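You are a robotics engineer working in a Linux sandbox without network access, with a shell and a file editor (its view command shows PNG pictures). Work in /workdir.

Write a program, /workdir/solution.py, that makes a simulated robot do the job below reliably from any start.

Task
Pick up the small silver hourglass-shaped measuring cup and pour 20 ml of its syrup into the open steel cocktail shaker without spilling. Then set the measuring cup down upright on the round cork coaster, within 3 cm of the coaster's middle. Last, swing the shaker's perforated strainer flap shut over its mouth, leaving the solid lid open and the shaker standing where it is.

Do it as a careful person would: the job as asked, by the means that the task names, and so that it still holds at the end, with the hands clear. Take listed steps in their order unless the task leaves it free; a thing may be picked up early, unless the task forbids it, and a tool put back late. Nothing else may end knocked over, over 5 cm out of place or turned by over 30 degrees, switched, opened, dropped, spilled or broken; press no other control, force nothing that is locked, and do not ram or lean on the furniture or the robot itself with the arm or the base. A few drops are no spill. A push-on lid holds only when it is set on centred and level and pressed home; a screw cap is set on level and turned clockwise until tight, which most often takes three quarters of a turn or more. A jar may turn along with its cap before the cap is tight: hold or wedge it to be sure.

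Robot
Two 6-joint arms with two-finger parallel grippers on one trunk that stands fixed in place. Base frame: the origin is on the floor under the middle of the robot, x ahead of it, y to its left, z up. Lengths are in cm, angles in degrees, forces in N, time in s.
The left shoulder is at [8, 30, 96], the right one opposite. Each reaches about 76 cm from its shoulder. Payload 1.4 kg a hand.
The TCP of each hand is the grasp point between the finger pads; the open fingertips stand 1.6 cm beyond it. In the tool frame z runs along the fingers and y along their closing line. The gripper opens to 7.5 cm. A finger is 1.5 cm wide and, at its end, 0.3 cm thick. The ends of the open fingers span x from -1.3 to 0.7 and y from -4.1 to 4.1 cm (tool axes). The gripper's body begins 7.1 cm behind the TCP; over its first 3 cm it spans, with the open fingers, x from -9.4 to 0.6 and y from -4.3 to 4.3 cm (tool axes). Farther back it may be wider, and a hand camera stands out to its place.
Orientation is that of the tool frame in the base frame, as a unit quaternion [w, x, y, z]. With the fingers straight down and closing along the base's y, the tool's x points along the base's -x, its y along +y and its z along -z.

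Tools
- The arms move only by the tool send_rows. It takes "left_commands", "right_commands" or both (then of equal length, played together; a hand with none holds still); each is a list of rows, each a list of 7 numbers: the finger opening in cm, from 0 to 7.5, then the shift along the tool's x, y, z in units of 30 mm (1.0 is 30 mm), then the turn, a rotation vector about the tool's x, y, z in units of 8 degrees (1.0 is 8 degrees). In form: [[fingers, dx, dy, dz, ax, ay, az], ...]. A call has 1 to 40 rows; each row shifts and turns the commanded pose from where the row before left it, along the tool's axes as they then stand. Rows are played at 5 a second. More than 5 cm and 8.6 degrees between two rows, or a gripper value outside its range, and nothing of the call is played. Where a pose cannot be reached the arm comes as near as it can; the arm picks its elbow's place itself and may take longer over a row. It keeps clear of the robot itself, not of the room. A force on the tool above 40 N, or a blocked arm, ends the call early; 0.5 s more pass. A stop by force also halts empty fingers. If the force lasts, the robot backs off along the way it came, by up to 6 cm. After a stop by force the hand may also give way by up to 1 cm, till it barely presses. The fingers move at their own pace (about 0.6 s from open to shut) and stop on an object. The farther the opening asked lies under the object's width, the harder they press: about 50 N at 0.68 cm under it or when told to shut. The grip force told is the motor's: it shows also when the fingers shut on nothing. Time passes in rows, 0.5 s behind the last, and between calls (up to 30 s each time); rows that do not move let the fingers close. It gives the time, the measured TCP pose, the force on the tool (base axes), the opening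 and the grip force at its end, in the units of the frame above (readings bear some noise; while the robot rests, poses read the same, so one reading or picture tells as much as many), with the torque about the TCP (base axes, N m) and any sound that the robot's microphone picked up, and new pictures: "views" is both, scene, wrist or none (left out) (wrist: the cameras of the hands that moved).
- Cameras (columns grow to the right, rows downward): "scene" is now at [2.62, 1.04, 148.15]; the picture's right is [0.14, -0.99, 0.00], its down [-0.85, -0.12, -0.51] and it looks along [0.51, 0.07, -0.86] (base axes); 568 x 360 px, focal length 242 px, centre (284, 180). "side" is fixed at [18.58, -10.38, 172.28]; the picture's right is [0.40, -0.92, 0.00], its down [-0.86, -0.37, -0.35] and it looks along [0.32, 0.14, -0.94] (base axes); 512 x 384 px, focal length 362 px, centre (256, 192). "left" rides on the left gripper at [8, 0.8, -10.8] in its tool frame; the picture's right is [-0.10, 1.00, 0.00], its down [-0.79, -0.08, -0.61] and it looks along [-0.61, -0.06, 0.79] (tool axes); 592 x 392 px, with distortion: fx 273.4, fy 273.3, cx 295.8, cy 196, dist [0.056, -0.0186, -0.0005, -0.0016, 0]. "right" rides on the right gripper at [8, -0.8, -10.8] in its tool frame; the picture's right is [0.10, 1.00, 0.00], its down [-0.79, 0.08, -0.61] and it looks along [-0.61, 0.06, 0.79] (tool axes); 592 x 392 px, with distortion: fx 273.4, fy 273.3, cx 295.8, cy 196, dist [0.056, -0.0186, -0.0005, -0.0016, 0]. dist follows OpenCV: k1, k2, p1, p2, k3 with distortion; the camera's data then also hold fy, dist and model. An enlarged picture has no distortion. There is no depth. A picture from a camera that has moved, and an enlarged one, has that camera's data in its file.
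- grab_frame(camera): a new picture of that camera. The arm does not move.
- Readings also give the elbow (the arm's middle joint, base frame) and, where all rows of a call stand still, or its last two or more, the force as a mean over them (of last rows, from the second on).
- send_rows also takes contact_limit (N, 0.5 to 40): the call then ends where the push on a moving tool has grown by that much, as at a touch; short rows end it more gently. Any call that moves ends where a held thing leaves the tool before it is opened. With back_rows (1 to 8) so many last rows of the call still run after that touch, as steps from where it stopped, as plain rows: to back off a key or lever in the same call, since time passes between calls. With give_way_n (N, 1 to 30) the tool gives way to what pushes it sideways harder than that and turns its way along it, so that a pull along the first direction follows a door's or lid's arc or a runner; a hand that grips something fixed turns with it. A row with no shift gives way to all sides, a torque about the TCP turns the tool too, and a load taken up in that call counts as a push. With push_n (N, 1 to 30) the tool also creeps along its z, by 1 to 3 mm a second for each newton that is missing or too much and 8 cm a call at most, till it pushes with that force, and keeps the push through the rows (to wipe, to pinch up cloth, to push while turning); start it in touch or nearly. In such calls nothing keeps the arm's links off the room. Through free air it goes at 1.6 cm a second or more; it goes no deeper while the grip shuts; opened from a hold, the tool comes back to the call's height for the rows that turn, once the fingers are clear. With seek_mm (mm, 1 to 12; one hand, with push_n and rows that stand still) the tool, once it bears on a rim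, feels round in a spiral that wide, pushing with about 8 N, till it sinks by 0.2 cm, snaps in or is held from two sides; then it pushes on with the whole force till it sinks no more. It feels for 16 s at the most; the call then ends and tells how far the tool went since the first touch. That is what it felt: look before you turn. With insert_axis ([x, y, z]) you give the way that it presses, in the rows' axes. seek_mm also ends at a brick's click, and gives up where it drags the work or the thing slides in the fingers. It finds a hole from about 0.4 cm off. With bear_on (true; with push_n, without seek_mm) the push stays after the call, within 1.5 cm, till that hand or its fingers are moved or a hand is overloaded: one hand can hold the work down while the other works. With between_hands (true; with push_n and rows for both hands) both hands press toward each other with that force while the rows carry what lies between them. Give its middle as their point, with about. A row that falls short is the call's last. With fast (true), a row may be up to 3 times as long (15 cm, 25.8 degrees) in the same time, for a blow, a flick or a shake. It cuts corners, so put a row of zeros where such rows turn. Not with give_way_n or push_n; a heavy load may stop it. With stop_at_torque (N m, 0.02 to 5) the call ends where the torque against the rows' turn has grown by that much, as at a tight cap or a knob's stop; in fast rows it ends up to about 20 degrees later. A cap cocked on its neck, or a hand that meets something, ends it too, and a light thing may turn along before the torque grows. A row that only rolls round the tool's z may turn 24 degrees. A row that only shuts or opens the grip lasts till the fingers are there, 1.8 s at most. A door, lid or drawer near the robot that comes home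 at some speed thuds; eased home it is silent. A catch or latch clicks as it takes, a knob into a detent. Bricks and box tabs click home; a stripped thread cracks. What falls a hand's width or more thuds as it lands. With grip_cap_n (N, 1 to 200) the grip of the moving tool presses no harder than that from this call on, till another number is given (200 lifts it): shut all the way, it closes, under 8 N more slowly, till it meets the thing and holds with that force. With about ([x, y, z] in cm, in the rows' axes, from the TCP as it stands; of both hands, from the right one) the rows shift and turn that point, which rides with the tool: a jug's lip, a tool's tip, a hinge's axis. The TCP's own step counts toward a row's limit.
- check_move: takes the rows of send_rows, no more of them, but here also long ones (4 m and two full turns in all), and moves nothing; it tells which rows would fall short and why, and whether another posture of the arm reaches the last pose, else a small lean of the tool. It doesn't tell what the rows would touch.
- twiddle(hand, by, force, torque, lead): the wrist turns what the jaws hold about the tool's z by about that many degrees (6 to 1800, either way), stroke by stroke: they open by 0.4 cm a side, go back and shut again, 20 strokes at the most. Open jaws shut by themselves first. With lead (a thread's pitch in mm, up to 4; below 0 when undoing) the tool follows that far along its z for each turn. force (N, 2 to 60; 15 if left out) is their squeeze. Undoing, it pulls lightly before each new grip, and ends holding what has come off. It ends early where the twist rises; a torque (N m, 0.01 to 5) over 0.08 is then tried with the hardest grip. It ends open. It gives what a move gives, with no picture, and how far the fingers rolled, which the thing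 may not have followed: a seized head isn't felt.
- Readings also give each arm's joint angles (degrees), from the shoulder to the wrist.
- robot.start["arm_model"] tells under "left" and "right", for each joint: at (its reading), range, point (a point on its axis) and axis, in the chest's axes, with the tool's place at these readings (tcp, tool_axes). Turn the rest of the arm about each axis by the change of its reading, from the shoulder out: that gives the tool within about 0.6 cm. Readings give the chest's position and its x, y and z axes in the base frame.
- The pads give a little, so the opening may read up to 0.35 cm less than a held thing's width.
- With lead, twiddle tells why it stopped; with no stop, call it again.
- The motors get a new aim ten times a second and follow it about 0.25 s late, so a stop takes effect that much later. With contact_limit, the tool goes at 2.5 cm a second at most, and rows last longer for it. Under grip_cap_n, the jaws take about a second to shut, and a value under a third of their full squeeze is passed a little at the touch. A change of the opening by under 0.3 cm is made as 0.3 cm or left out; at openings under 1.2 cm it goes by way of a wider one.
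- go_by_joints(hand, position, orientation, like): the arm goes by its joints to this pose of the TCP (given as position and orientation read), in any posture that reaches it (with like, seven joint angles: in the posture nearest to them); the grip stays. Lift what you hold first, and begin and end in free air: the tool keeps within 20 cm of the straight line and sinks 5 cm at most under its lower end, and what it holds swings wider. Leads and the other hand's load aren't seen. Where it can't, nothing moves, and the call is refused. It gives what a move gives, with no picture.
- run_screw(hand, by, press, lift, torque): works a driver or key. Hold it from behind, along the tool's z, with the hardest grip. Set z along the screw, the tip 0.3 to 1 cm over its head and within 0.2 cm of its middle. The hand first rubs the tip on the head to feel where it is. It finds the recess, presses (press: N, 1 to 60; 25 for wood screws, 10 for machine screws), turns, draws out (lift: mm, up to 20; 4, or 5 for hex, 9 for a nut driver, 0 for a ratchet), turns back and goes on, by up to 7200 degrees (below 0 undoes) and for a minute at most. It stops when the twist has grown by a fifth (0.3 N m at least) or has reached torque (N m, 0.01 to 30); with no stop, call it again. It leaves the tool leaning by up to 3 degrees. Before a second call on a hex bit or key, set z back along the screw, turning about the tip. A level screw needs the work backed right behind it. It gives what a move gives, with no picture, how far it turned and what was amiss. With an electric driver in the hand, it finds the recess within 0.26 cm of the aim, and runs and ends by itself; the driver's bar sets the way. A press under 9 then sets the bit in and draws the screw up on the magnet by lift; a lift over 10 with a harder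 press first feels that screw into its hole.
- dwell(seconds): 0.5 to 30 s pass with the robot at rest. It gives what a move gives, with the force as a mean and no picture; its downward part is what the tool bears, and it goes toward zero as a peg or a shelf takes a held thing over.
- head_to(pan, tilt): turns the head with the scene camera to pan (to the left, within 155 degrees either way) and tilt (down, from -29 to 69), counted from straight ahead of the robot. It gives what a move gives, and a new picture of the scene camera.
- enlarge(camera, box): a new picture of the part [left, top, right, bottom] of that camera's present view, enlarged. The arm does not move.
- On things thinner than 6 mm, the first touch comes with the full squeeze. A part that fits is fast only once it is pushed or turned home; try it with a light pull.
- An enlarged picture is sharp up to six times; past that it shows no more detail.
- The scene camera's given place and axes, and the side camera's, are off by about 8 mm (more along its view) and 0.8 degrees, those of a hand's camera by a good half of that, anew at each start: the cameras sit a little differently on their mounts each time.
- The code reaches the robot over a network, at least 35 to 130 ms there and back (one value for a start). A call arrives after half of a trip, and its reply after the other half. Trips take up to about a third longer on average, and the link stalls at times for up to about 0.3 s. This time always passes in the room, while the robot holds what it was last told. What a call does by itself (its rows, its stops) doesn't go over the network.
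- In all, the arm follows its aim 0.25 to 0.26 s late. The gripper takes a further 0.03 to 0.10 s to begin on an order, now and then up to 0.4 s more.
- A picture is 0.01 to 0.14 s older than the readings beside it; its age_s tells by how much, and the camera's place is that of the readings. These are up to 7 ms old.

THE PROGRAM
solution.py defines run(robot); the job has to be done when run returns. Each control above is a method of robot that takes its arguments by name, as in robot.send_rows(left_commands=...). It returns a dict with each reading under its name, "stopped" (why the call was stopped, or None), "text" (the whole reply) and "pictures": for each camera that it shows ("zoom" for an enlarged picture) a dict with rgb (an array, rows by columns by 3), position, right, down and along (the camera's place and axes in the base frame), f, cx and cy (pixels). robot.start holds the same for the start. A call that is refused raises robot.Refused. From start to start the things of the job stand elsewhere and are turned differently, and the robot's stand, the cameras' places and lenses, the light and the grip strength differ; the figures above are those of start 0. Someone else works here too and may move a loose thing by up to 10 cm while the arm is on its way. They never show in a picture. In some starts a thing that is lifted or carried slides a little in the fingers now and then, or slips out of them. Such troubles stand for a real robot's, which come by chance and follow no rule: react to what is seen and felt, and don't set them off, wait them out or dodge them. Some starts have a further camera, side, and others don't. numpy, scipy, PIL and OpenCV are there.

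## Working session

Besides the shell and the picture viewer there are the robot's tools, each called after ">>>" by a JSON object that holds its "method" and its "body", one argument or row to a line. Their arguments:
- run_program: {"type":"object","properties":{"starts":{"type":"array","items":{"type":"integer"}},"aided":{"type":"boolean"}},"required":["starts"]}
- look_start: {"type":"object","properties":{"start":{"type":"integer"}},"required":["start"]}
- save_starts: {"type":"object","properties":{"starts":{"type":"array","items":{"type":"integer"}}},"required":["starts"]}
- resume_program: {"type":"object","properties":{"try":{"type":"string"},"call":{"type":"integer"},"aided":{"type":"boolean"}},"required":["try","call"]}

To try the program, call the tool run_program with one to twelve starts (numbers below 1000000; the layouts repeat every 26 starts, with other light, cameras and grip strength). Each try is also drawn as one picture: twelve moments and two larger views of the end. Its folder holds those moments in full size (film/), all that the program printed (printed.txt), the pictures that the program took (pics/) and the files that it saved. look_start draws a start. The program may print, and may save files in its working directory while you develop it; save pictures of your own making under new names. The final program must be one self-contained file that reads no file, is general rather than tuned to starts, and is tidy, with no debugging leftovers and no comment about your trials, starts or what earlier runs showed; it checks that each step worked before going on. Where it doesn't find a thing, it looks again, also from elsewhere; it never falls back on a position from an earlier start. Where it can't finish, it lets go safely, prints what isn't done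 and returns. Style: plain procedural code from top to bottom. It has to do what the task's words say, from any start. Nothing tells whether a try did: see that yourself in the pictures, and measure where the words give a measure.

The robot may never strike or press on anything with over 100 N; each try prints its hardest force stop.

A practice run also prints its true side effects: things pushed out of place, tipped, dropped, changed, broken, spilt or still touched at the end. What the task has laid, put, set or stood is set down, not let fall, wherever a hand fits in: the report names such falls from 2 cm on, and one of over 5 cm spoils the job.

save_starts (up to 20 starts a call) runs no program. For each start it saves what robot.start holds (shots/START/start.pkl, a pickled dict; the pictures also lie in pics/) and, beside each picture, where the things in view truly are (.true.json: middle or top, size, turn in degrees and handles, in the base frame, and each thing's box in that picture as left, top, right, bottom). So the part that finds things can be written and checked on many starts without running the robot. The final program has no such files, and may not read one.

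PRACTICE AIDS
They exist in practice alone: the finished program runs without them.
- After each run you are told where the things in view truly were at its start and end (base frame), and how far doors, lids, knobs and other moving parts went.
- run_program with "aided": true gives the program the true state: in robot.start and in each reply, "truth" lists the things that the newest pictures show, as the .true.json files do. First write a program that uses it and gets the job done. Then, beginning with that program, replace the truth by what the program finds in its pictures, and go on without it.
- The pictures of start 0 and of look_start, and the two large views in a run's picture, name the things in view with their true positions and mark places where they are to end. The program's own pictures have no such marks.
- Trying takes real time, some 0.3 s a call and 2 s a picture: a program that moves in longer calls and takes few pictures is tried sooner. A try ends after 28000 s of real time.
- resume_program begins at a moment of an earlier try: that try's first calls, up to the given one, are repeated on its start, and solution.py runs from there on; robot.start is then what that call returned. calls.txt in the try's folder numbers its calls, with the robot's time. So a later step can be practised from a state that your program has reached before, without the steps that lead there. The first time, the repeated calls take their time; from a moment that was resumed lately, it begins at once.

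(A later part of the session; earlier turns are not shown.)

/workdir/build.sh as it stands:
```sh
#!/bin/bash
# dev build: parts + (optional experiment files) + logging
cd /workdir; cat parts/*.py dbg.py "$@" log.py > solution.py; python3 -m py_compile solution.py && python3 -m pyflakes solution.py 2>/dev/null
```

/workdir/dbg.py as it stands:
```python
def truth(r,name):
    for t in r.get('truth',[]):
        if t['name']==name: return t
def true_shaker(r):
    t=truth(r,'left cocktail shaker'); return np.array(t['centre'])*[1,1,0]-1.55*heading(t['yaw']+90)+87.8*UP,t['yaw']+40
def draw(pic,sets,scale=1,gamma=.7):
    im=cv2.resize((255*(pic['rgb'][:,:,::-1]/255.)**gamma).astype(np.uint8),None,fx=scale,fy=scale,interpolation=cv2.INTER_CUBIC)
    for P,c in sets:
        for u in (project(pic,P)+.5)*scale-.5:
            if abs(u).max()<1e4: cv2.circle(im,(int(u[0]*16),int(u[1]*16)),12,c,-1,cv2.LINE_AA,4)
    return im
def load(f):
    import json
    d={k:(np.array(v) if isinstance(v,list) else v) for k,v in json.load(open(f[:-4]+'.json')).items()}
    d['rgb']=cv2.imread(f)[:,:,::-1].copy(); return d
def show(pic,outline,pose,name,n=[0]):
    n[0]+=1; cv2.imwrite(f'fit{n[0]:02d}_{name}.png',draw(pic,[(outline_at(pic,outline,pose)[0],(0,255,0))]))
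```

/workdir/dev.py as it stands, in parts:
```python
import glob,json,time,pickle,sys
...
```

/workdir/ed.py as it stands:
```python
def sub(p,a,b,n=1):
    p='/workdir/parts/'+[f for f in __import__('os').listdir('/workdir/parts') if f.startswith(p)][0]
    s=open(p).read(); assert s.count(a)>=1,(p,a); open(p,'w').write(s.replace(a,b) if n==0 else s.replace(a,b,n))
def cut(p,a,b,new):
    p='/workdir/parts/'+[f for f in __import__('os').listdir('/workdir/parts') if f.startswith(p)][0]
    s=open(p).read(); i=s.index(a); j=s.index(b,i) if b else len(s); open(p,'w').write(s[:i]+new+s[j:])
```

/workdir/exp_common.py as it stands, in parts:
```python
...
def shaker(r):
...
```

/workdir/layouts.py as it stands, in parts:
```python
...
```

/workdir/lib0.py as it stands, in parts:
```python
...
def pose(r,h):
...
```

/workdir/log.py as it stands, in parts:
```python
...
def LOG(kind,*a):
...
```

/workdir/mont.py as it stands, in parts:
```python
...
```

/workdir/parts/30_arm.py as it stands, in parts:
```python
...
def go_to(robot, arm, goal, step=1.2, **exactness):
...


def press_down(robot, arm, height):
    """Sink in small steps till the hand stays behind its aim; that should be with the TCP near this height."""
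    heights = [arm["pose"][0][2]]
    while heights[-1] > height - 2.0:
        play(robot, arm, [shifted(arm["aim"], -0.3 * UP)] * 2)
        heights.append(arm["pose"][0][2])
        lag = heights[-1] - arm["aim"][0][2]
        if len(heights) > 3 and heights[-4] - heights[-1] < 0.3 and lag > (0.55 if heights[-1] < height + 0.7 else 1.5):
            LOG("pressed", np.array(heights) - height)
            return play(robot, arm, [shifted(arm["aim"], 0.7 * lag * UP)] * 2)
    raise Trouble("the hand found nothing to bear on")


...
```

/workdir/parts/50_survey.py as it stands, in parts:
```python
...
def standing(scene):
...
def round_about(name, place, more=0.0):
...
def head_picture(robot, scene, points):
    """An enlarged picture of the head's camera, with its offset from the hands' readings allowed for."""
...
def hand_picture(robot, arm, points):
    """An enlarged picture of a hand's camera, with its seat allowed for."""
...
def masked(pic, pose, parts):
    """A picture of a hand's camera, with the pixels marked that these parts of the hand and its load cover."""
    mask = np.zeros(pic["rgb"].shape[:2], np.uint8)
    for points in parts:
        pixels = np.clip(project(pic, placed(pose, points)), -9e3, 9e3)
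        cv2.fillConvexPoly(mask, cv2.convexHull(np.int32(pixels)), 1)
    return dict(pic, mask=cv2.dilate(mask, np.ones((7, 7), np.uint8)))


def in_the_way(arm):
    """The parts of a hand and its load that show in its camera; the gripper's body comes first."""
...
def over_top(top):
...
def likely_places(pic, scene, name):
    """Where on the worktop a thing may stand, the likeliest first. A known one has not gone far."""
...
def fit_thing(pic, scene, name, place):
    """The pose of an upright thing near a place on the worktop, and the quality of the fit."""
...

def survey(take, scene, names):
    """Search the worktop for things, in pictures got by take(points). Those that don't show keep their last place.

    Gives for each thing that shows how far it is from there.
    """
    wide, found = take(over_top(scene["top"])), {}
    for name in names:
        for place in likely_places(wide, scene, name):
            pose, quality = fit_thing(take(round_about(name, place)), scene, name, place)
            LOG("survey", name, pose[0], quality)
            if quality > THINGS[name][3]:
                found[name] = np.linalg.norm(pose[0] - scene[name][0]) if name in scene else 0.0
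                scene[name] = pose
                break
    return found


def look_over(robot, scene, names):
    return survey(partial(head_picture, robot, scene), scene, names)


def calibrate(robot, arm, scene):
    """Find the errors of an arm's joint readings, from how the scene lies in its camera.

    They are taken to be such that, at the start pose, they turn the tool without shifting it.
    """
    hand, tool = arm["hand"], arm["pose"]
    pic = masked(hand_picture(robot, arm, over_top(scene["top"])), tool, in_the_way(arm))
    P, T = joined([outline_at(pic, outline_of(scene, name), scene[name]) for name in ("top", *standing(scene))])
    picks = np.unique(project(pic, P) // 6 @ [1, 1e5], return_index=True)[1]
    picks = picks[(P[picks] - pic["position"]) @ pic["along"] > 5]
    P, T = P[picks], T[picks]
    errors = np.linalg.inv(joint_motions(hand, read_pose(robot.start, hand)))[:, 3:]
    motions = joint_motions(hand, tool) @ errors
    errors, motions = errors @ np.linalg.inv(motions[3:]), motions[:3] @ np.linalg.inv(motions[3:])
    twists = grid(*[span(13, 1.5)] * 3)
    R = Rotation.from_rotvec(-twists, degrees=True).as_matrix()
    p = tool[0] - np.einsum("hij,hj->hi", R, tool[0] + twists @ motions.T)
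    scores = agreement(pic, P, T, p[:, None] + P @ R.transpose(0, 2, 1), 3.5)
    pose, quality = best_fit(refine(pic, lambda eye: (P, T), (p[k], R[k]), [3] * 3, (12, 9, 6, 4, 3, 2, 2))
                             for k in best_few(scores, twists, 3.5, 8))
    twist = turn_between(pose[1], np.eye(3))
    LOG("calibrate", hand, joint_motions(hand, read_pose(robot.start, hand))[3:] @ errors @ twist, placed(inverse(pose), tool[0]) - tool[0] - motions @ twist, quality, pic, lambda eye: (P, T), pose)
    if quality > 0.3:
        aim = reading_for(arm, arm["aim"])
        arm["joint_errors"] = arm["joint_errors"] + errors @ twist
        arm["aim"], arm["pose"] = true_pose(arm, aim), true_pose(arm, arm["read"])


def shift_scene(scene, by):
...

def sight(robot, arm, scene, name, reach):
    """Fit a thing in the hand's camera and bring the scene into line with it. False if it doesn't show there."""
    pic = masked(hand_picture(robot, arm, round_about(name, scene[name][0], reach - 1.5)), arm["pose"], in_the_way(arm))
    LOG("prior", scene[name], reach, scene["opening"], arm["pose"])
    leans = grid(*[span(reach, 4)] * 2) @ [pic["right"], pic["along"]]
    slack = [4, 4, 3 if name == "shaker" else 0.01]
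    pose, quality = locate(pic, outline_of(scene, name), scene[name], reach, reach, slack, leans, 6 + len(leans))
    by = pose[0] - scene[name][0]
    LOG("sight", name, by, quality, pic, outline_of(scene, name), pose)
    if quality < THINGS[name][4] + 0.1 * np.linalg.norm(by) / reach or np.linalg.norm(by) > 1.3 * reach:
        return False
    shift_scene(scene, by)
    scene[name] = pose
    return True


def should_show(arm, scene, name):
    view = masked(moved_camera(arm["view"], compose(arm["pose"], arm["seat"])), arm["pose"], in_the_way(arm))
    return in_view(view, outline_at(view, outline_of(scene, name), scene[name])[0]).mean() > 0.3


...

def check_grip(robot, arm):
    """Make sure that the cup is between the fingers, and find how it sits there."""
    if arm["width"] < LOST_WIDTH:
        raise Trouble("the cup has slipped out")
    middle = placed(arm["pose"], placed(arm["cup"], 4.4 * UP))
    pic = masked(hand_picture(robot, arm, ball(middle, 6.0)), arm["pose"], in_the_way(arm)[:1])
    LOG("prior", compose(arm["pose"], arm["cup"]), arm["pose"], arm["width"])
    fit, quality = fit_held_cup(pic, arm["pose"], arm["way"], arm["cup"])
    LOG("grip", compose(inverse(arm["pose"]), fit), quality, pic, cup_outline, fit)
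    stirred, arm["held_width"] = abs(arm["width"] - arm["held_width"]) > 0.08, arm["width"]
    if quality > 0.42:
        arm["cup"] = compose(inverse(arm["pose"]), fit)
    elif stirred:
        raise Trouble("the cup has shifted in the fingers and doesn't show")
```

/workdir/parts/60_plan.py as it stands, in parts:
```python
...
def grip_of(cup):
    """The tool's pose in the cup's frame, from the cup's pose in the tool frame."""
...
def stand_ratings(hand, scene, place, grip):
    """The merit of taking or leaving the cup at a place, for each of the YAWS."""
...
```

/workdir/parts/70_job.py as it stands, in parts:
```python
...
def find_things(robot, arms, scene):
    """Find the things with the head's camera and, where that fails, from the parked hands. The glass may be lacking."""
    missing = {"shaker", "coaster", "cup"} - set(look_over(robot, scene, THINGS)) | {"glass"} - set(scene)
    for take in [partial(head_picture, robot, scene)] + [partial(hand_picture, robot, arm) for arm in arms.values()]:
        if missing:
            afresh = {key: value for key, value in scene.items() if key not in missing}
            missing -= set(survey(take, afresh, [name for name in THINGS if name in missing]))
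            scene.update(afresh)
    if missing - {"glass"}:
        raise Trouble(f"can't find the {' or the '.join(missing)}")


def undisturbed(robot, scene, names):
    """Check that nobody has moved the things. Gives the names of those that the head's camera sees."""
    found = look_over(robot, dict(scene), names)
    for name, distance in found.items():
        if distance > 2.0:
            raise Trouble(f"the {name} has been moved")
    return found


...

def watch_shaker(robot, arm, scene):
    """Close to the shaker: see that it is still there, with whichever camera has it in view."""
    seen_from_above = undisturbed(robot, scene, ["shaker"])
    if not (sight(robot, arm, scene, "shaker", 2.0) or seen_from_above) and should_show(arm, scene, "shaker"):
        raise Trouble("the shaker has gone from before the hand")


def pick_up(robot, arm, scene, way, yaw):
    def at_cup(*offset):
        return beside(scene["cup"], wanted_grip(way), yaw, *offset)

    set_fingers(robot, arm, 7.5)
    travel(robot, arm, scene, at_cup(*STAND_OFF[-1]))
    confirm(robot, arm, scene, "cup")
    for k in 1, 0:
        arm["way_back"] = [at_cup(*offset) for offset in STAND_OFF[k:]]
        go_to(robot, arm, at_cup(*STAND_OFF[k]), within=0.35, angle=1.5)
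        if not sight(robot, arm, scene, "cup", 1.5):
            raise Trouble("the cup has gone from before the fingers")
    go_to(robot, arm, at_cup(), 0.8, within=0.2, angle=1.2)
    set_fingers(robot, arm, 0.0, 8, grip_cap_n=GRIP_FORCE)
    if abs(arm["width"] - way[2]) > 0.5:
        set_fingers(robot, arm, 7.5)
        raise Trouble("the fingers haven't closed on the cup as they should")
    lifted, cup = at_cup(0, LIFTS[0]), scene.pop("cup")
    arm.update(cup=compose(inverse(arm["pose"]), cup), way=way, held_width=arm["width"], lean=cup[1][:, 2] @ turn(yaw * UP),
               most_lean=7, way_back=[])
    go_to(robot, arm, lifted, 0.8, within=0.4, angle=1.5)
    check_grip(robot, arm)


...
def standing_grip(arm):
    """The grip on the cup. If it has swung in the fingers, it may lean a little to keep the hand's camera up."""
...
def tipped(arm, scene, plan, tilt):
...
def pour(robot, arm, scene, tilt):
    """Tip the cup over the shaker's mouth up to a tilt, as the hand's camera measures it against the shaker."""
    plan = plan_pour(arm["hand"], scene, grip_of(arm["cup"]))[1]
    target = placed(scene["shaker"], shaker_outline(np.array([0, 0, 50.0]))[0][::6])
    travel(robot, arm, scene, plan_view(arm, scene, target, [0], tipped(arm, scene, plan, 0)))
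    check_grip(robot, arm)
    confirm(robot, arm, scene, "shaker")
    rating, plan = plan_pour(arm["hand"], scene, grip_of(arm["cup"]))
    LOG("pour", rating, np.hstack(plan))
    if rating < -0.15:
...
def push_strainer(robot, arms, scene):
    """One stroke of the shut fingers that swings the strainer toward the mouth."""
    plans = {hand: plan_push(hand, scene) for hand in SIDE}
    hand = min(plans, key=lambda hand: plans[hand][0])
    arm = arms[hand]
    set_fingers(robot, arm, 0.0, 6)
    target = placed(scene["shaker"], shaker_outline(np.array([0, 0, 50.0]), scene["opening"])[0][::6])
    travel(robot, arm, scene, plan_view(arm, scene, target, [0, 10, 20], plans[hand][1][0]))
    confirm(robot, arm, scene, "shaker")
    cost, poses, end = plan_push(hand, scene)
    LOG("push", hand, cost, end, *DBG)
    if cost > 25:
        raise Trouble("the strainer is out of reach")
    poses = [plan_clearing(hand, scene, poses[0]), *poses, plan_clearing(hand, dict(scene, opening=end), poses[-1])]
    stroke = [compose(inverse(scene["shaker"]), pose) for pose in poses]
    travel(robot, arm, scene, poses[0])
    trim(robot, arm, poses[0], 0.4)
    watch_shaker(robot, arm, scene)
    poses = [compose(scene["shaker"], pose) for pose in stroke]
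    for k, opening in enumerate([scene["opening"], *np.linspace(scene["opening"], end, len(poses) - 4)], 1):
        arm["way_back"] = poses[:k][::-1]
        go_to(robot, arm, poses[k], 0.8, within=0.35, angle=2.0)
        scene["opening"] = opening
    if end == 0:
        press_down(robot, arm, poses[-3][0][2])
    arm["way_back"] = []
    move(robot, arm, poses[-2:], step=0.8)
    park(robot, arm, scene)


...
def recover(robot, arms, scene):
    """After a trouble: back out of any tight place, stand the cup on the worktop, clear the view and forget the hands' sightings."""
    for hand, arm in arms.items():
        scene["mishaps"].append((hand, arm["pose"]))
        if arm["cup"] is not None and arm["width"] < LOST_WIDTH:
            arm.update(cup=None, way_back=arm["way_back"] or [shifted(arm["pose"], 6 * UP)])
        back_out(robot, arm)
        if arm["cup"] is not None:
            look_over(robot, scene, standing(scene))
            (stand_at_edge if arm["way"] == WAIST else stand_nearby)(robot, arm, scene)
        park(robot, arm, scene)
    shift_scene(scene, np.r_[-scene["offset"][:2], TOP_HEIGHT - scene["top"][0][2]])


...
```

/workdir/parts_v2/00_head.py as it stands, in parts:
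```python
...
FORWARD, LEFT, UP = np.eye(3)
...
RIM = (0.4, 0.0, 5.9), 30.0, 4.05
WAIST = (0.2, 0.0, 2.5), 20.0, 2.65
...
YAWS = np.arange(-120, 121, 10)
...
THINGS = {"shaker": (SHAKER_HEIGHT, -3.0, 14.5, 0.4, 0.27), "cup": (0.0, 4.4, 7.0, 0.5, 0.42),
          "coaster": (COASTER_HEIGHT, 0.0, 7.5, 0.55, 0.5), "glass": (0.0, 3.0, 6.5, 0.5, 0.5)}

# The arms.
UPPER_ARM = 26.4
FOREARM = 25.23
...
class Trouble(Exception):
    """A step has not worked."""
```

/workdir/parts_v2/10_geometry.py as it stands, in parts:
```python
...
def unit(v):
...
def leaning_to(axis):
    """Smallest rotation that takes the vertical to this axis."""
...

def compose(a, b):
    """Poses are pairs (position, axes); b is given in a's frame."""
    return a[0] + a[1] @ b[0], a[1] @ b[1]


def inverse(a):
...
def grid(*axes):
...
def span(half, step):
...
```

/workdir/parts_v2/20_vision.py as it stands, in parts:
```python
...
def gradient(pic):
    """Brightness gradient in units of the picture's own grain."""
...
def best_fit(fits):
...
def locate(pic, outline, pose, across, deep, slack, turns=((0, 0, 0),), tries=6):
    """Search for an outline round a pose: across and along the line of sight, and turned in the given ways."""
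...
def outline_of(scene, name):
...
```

```bash
cd /workdir; export OMP_NUM_THREADS=1; cat > t57.py <<'E'
from dev import *
import gzip,re
rows={'W':[],'R':[]}
for d in sorted(sum((glob.glob('runs/%s_*'%a) for a in sys.argv[1:]),[])):
    L=[l for l in open(d+'/log.txt') if ' sight cup' in l or ' grip ' in l]
    for i,l in enumerate(L):
        if ' grip ' in l and ' sight ' in L[i-1]and ' sight ' in L[i-2]:
            n=int(l.split('#')[1]); pic,pose,prior,tr,t=pickle.load(gzip.open(d+'/grip%02d.pkl.gz'%n))
            cup=compose(inverse(prior[1]),pose); w=prior[2]; k='W' if w<3.4 else 'R'; way=WAIST if k=='W' else RIM
            g=grip_of(cup)[0]-way[0]
            B=[]
            for m in (1,2):
                n=int(L[i-m].split('#')[1]); pic,pose,prior,tr,t=pickle.load(gzip.open(d+'/sight%02d.pkl.gz'%n))
                by=pose[0]-prior[0][0]; ray=unit(prior[0][0]+4*UP-pic['position']); B.append(by@ray)
            rows[k].append([*B,g[0],g[2],w])
for k,R in rows.items():
    R=np.array(R); R=R[np.abs(R[:,2])<1.5]; print(k,len(R),R.mean(0),R.std(0)); print(np.corrcoef(R.T)[:2]); print('slope',np.polyfit(R[:,0],R[:,2],1))
    if k=='W': print(R[np.argsort(R[:,2])])
E
python3 t57.py 026 025 024
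```

```text
W 31 [0.14 0.09 0.1  0.04 2.75] [0.2  0.36 0.24 0.12 0.11]
[[1.   0.03 0.28 0.29 0.21]
 [0.03 1.   0.07 0.11 0.06]]
slope [0.33 0.06]
[[ 0.25  0.51 -0.41  0.26  2.58]
 [ 0.18  0.36 -0.19  0.18  2.66]
 [ 0.2  -1.27 -0.17  0.    2.69]
 [ 0.13 -0.23 -0.14 -0.07  2.72]
 [ 0.22  0.4  -0.13  0.1   2.8 ]
 [ 0.18  0.25 -0.06  0.11  2.7 ]
 [ 0.02  0.02 -0.06 -0.07  2.77]
 [ 0.32  0.47 -0.04 -0.07  2.81]
 [ 0.34  0.42 -0.02  0.08  2.65]
 [ 0.14  0.07  0.01 -0.02  2.68]
 [-0.36 -0.04  0.01  0.13  2.57]
 [-0.14  0.09  0.04 -0.06  2.79]
 [-0.14 -0.31  0.05  0.1   2.73]
 [ 0.07  0.36  0.05  0.13  2.68]
 [ 0.18  0.32  0.06 -0.22  2.84]
 [ 0.09  0.15  0.06 -0.02  2.61]
 [ 0.17  0.09  0.07  0.08  2.64]
 [-0.08  0.15  0.08 -0.04  2.7 ]
 [ 0.06 -0.2   0.1  -0.1   2.71]
 [-0.35  0.6   0.11 -0.    2.93]
 [ 0.2  -0.4   0.11  0.08  2.7 ]
 [ 0.14  0.11  0.11  0.13  2.86]
 [ 0.15 -0.22  0.12 -0.04  3.  ]
 [ 0.33 -0.26  0.21  0.08  2.89]
 [ 0.07 -0.04  0.26 -0.07  2.7 ]
 [ 0.28  0.46  0.32 -0.05  2.72]
 [ 0.22  0.09  0.33  0.25  2.72]
 [ 0.22  0.07  0.35 -0.03  2.71]
 [ 0.27  0.48  0.59  0.07  2.89]
 [ 0.74  0.05  0.64  0.29  2.95]
 [ 0.15  0.12  0.69  0.17  3.  ]]
R 42 [0.21 0.07 0.22 0.04 3.98] [0.27 0.34 0.15 0.2  0.06]
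[[ 1.   -0.28  0.24  0.28  0.01]
 [-0.28  1.   -0.15 -0.23  0.29]]
slope [0.14 0.19]
```

```bash
cd /workdir; cp -r parts parts_v3; cat > e.py <<'E'
from ed import *
sub('00','"glass": (0.0, 3.0, 6.5, 0.5, 0.5)}','"glass": (0.0, 3.0, 6.5, 0.53, 0.5)}')
cut('50','def survey(','def calibrate(','''def survey(take, scene, names):
    """Search the worktop for things, in pictures got by take(points). Those that don't show keep their last place.

    Gives for each thing that shows how far it is from there. A new place takes a clearer fit than the old one.
    """
    def moved(name, pose):
        return np.linalg.norm(pose[0] - scene[name][0]) if name in scene else 0.0

    wide, found = take(over_top(scene["top"])), {}
    for name in names:
        best = None, THINGS[name][3]
        for place in likely_places(wide, scene, name):
            pose, quality = fit_thing(take(round_about(name, place)), scene, name, place)
            LOG("survey", name, pose[0], quality)
            if name != "glass" or "cup" not in scene or np.linalg.norm(pose[0] - scene["cup"][0]) > 4:
                best = best_fit([best, (pose, quality - 0.07 * (moved(name, pose) > MOVED))])
            if best[1] > THINGS[name][3] + 0.08:
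                break
        if best[0] is not None:
            found[name], scene[name] = moved(name, best[0]), best[0]
    return found


def look_over(robot, scene, names, arm=None):
    """Survey the worktop with the head's camera, blind to the edges of a hand that is over it."""
    def take(points):
        pic = head_picture(robot, scene, points)
        return pic if arm is None else dict(pic, gradient=gradient(masked(pic, arm["pose"], in_the_way(arm))))

    return survey(take, scene, names)


''')
sub('00','\n# The arms.','MOVED = 2.0\n\n# The arms.')
sub('50','''"""A picture of a hand's camera, with the pixels marked that these parts of the hand and its load cover."""''','''"""A picture with the pixels marked that these parts of a hand and its load cover."""''')
sub('70','def undisturbed(robot, scene, names):','def undisturbed(robot, arm, scene, names):')
sub('70','found = look_over(robot, dict(scene), names)','found = look_over(robot, dict(scene), names, arm)')
sub('70','if distance > 2.0:','if distance > MOVED:')
sub('70','undisturbed(robot, scene,','undisturbed(robot, arm, scene,',0)
sub('70','            look_over(robot, scene, standing(scene))','            look_over(robot, scene, standing(scene), arm)')
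sub('70','''missing = {"shaker", "coaster", "cup"} - set(look_over(robot, scene, THINGS)) | {"glass"} - set(scene)''','''found = look_over(robot, scene, THINGS)
    missing = {name for name in THINGS if name not in (scene if name == "glass" else found)}''')
# last sight: half trust in depth
cut('50','def sight(','def should_show(','''def sight(robot, arm, scene, name, reach, trust=1.0):
    """Fit a thing in the hand's camera and bring the scene into line with it. False if it doesn't show there.

    Trust is the weight of this picture, against what was known, for the thing's distance.
    """
    pic = masked(hand_picture(robot, arm, round_about(name, scene[name][0], reach - 1.5)), arm["pose"], in_the_way(arm))
    LOG("prior", scene[name], reach, scene["opening"], arm["pose"])
    leans = grid(*[span(reach, 4)] * 2) @ [pic["right"], pic["along"]]
    slack = [4, 4, 3 if name == "shaker" else 0.01]
    pose, quality = locate(pic, outline_of(scene, name), scene[name], reach, reach, slack, leans, 6 + len(leans))
    by, ray = pose[0] - scene[name][0], unit(pose[0] + THINGS[name][1] * UP - pic["position"])
    LOG("sight", name, by, quality, pic, outline_of(scene, name), pose)
    if quality < THINGS[name][4] + 0.1 * np.linalg.norm(by) / reach or np.linalg.norm(by) > 1.3 * reach:
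        return False
    shift_scene(scene, by - (1 - trust) * (by @ ray) * ray)
    scene[name] = scene[name][0], pose[1]
    return True


''')
sub('70','''    for k in 1, 0:
''','''    for k, trust in (1, 1.0), (0, 0.6):
''')
sub('70','if not sight(robot, arm, scene, "cup", 1.5):','if not sight(robot, arm, scene, "cup", 1.5, trust):')
# shaker lean
sub('10','def compose(a, b):','''def stood_along(pose, axis):
    return pose[0], leaning_to(axis) @ leaning_to(pose[1][:, 2]).T @ pose[1]


def compose(a, b):''')
sub('70','''    now = 0
''','''    now, uprights = 0, [scene["shaker"][1][:, 2]]
''')
sub('70','''        watch_shaker(robot, arm, scene)
        go_to(robot, arm, tipped(''','''        watch_shaker(robot, arm, scene)
        uprights.append(scene["shaker"][1][:, 2])
        scene["shaker"] = stood_along(scene["shaker"], np.mean(uprights[:3], 0))
        go_to(robot, arm, tipped(''')
sub('70','''"""Tip the cup over the shaker's mouth up to a tilt, as the hand's camera measures it against the shaker."""''','''"""Tip the cup over the shaker's mouth up to a tilt against the shaker's axis, as the first and fullest views give it."""''')
# stand_at
sub('70','''    check_grip(robot, arm)
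    undisturbed(robot, arm, scene, standing(scene))
    set_down''','''    check_grip(robot, arm)
    if stand_ratings(arm["hand"], scene, place, standing_grip(arm))[YAWS == yaw] < min(rating, 0) - 0.1:
        raise Trouble("the cup has swung in the fingers")
    undisturbed(robot, arm, scene, standing(scene))
    set_down''')
E
python3 e.py; ./build.sh; grep -n "TROUBLE" runs/026_start8/log.txt;  grep -v "true cup\| survey " runs/026_start22/log.txt | awk '/ push /{p=1} p' | cut -c1-200 | head -60
```

```text
134:132 TROUBLE the left arm didn't get through: it fell short
182:181 TROUBLE the cup slides toward the fingertips
323 push right 0.26 0.00 [0.72 0.74 0.85 1.   1.   1.   1.   1.   1.   1.   1.   0.79 0.79] ['c220', 'c320', 'c420', 'c420', 'c420', 'c420', 'c420', 'c420', 'c420', 'c420', 'c420']
323 route 0.33 1 [60.49 -5.76 93.85] z[-0.04  0.96 -0.28]
335 rows r 10 [60.6 -5.7 94.3] lag [0.1 0.1 0.5] lead [0. 0. 0.] F [-8.3  0.8  0.9] w 0.00 q [ 10.  64.   0.  36.  56.  18. -89.] 
336 rows r 2 [60.4 -5.7 93.9] lag [-0.1  0.1  0.4] lead [-0.1 -0.1 -0.4] F [-0.7 -0.3  1.2] w 0.00 q [ 10.  64.   0.  37.  55.  18. -89.] 
336 sight shaker [ 0.54 -0.43  0.38] 0.77 lean [ 0.87 -1.31] #49
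340 rows r 10 [60.8 -0.9 92.7] lag [-0.1 -0.1  0.7] lead [-0.1 -0.1 -0.4] F [-5.3 -1.8  0.2] w 0.00 q [ 14.  63.   0.  45.  32.  19. -71.] 
341 rows r 2 [61.  -0.8 92.6] lag [-0.  -0.1  0.8] lead [ 0.   0.1 -0.6] F [-2.2 -0.9  2. ] w 0.00 q [ 15.  63.   0.  45.  31.  20. -70.] 
343 rows r 6 [59.4 -0.8 91.4] lag [ 0.1 -0.2 -0.6] lead [ 0.   0.1 -0.6] F [ 7.7 -0.1 -1. ] w 0.00 q [ 15.  59.   0.  56.  25.  20. -69.] 
344 rows r 3 [59.3 -0.7 92.2] lag [ 0.1 -0.1 -0.8] lead [-0.1  0.1  0.3] F [ 5.9  0.  -1.1] w 0.00 q [ 15.  58.   0.  56.  26.  21. -69.] 
345 rows r 2 [59.2 -0.6 92.5] lag [ 0.  -0.1 -0.8] lead [-0.1  0.1  0.7] F [ 6.2  0.4 -0.6] w 0.00 q [ 15.  58.   0.  56.  26.  21. -69.] 
347 rows r 5 [58.4 -0.9 93.3] lag [ 0.1 -0.1 -0.6] lead [-0.1  0.1  0.7] F [ 0.4 -0.2 -2. ] w 0.00 q [ 16.  57.   0.  51.  40.  26. -76.] 
348 rows r 5 [57.2 -1.3 93.7] lag [ 0.1 -0.1 -0.8] lead [-0.1  0.1  0.7] F [ 4.2  1.  -0.1] w 0.00 q [ 18.  56.   0.  47.  51.  32. -81.] 
350 rows r 5 [55.7 -1.8 93.7] lag [ 0.1 -0.1 -0.7] lead [-0.1  0.1  0.7] F [12.   1.2  2. ] w 0.00 q [ 18.  51.   0.  56.  46.  32. -81.] 
351 rows r 5 [54.8 -2.1 93.5] lag [ 0.2 -0.1 -0.6] lead [-0.1  0.1  0.7] F [7.6 1.5 1.5] w 0.00 q [ 18.  48.   0.  62.  44.  32. -81.] 
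353 rows r 4 [53.9 -2.4 93.1] lag [ 0.2 -0.1 -0.6] lead [-0.1  0.1  0.7] F [6.4 1.2 0.3] w 0.00 q [ 18.  45.   0.  67.  41.  32. -81.] 
354 rows r 4 [53.3 -2.6 92.6] lag [ 0.1 -0.1 -0.6] lead [-0.1  0.1  0.7] F [7.2 0.  0.6] w 0.00 q [ 18.  44.   0.  70.  39.  32. -81.] 
356 rows r 4 [52.8 -2.7 92.1] lag [ 0.1 -0.1 -0.5] lead [-0.1  0.1  0.7] F [6.6 0.4 0.2] w 0.00 q [ 18.  43.   0.  73.  37.  32. -81.] 
357 rows r 4 [52.5 -2.8 91.6] lag [ 0.2 -0.1 -0.4] lead [-0.1  0.1  0.7] F [ 5.2  0.5 -0.2] w 0.00 q [ 18.  42.   0.  76.  35.  32. -81.] 
358 rows r 4 [52.2 -2.9 90.9] lag [ 0.2 -0.1 -0.5] lead [-0.1  0.1  0.7] F [ 5.7 -0.1  0.2] w 0.00 q [ 18.  42.   0.  78.  33.  32. -81.] 
360 rows r 4 [52.1 -2.9 90.4] lag [ 0.2 -0.  -0.2] lead [-0.1  0.1  0.7] F [ 4.7  0.  -0.2] w 0.00 q [ 18.  42.   0.  79.  32.  32. -81.] 
361 rows r 2 [52.  -3.  90.3] lag [ 0.2 -0.   0. ] lead [-0.2  0.1  0.3] F [-0.6  0.1  0.1] w 0.00 q [ 18.  42.   0.  79.  32.  32. -82.] 
362 rows r 2 [52.  -3.  90.3] lag [ 0.2 -0.1  0.3] lead [-0.2  0.1  0.3] F [ 0.7 -0.1  0.1] w 0.00 q [ 18.  42.   0.  79.  32.  32. -82.] 
363 rows r 2 [52.  -3.  90.3] lag [ 0.2 -0.   0.6] lead [-0.2  0.1  0.3] F [ 0.6 -0.5  1. ] w 0.00 q [ 18.  42.   0.  79.  32.  32. -82.] 
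364 rows r 2 [52.  -3.  90.1] lag [ 0.3 -0.   0.7] lead [-0.2  0.1  0.3] F [1.3 0.1 1.8] w 0.00 q [ 18.  42.   0.  80.  32.  32. -82.] 
364 pressed [0.33 0.32 0.29 0.16]
365 rows r 2 [52.1 -3.  90.1] lag [ 0.3 -0.   0.2] lead [-0.2  0.1  0.3] F [ 0.  -0.1  0.1] w 0.00 q [ 18.  42.   0.  79.  32.  32. -82.] 
368 rows r 14 [52.  -3.1 96.8] lag [-0.  -0.1 -1.2] lead [-0.2  0.1  0.3] F [ 0.5  0.6 -2.3] w 0.00 q [ 18.  40.   0.  67.  48.  32. -82.] 
368 route 0.97 1 [ 30. -35.  96.] z[ 0.44  0.37 -0.82]
372 rows r 16 [ 30.2 -35.   96. ] lag [0.2 0.  0. ] lead [0. 0. 0.] F [ 0.8  0.8 -0.4] w 0.00 q [-24. -16.   0. 124.  57.  58. -60.] 
372 opening 15.00 0.43 lean [-0.06 -0.25] #50
372 route 1.00 1 [41.8  -2.18 98.58] z[ 0.62  0.31 -0.72]
380 rows r 18 [41.7 -2.4 98.4] lag [-0.1 -0.2 -0.2] lead [0. 0. 0.] F [-2.1 -2.  -1. ] w 0.00 q [ 34.   6.   0. 110.  22.  95.  80.] 
380 sight shaker [-0.68  0.12 -1.25] 0.65 lean [-0.27 -1.07] #51
380 push right 0.03 0.00 [1. 1. 1. 1. 1.] ['4660', '4660', '4660']
380 route 0.91 3 [51.04 -1.87 97.47] z[ 0.68  0.14 -0.72]
389 rows r 9 [50.6 -1.9 97.4] lag [-0.4 -0.  -0. ] lead [0. 0. 0.] F [-3.7 -2.3  0. ] w 0.00 q [ 32.  23.   0.  91.  26. 103.  89.] 
389 sight shaker [-0.04  0.06  0.69] 0.57 lean [ 1.18 -1.07] #52
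393 rows r 10 [51.1 -1.7 92.7] lag [-0.   0.1  0.6] lead [0. 0. 0.] F [0.8 0.9 2.4] w 0.00 q [ 31.  27.   0.  97.  16. 103.  89.] 
394 rows r 2 [51.1 -1.8 92.3] lag [0.  0.1 0.5] lead [ 0.  -0.1 -0.5] F [-2.2 -1.5  0.5] w 0.00 q [ 31.  27.   0.  97.  16. 102.  89.] 
396 rows r 6 [50.8 -1.9 90.6] lag [0.1 0.1 0.5] lead [ 0.  -0.1 -0.5] F [-3.3 -2.2  0.4] w 0.00 q [ 31.  28.   0. 100.  13. 102.  90.] 
397 rows r 3 [50.7 -2.  90.3] lag [0.1 0.1 0.8] lead [ 0.  -0.1 -0.5] F [0.4 0.2 2.4] w 0.00 q [ 31.  28.   0. 100.  12. 102.  90.] 
398 rows r 2 [50.5 -1.9 90. ] lag [0.1 0.1 0.7] lead [-0.1 -0.1 -0.7] F [0.8 0.  1.9] w 0.00 q [ 31.  28.   0. 101.  12. 102.  90.] 
399 rows r 3 [50.5 -1.9 89.5] lag [0.2 0.2 0.8] lead [-0.1 -0.1 -0.7] F [0.9 1.2 3.2] w 0.00 q [ 32.  29.   0. 102.  10. 102.  90.] 
400 rows r 2 [50.6 -1.9 89.2] lag [0.3 0.2 0.8] lead [-0.1 -0.1 -0.7] F [-0.2 -0.6  2. ] w 0.00 q [ 32.  29.   0. 102.   9. 102.  90.] 
401 rows r 2 [50.5 -1.9 88.9] lag [0.2 0.2 0.8] lead [-0.1 -0.1 -0.7] F [ 0.  -0.4  3. ] w 0.00 q [ 32.  29.   0. 102.   9. 102.  90.]  heard: thud
402 rows r 2 [50.6 -1.9 88.9] lag [0.3 0.2 1.1] lead [-0.1 -0.1 -0.7] F [0.3 0.1 3.5] w 0.00 q [ 32.  29.   0. 102.   8. 102.  90.] 
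403 rows r 2 [50.8 -1.8 88.9] lag [0.5 0.3 1.4] lead [-0.1 -0.1 -0.7] F [-0.8 -0.4  2.8] w 0.00 q [ 32.  30.   0. 103.   7. 102.  90.] 
404 rows r 2 [51.  -1.6 88.8] lag [0.7 0.4 1.6] lead [-0.1 -0.1 -0.7] F [-0.5 -0.3  3.4] w 0.00 q [ 32.  30.   0. 103.   6. 102.  90.] 
404 pressed [ 0.14 -0.21 -0.47 -0.52 -0.55 -0.64]
405 rows r 2 [50.9 -1.6 88.8] lag [0.6 0.5 0.5] lead [-0.1 -0.1 -0.7] F [-0.2 -0.4 -0.6] w 0.00 q [ 32.  30.   0. 103.   7. 102.  90.] 
409 rows r 14 [50.5 -2.1 95.4] lag [-0.  0. -1.] lead [-0.1 -0.1 -0.7] F [ 0.7 -0.8 -2.7] w 0.00 q [ 31.  25.   0.  92.  25. 102.  90.] 
409 route 0.94 1 [ 30. -35.  96.] z[ 0.44  0.37 -0.82]
413 rows r 20 [ 29.9 -34.9  95.7] lag [-0.1  0.1 -0.3] lead [0. 0. 0.] F [-0.1  2.  -1.6] w 0.00 q [-24. -16.   0. 124.  57.  59. -60.] 
413 opening 1.00 0.44 lean [ 0.63 -0.13] #53
```

```bash
cd /workdir; cat > e.py <<'E'
from ed import *
sub('30','''def press_down(robot, arm, height):
    """Sink in small steps till the hand stays behind its aim; that should be with the TCP near this height."""''','''def press_down(robot, arm, height, behind=0.55):
    """Sink in small steps till the hand stays so far behind its aim; that should be with the TCP near this height."""''')
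sub('30','lag > (0.55 if','lag > (behind if')
sub('70','press_down(robot, arm, poses[-3][0][2])','press_down(robot, arm, poses[-3][0][2], 1.2)')
E
python3 e.py; ./build.sh
```

```text
(no output)
```

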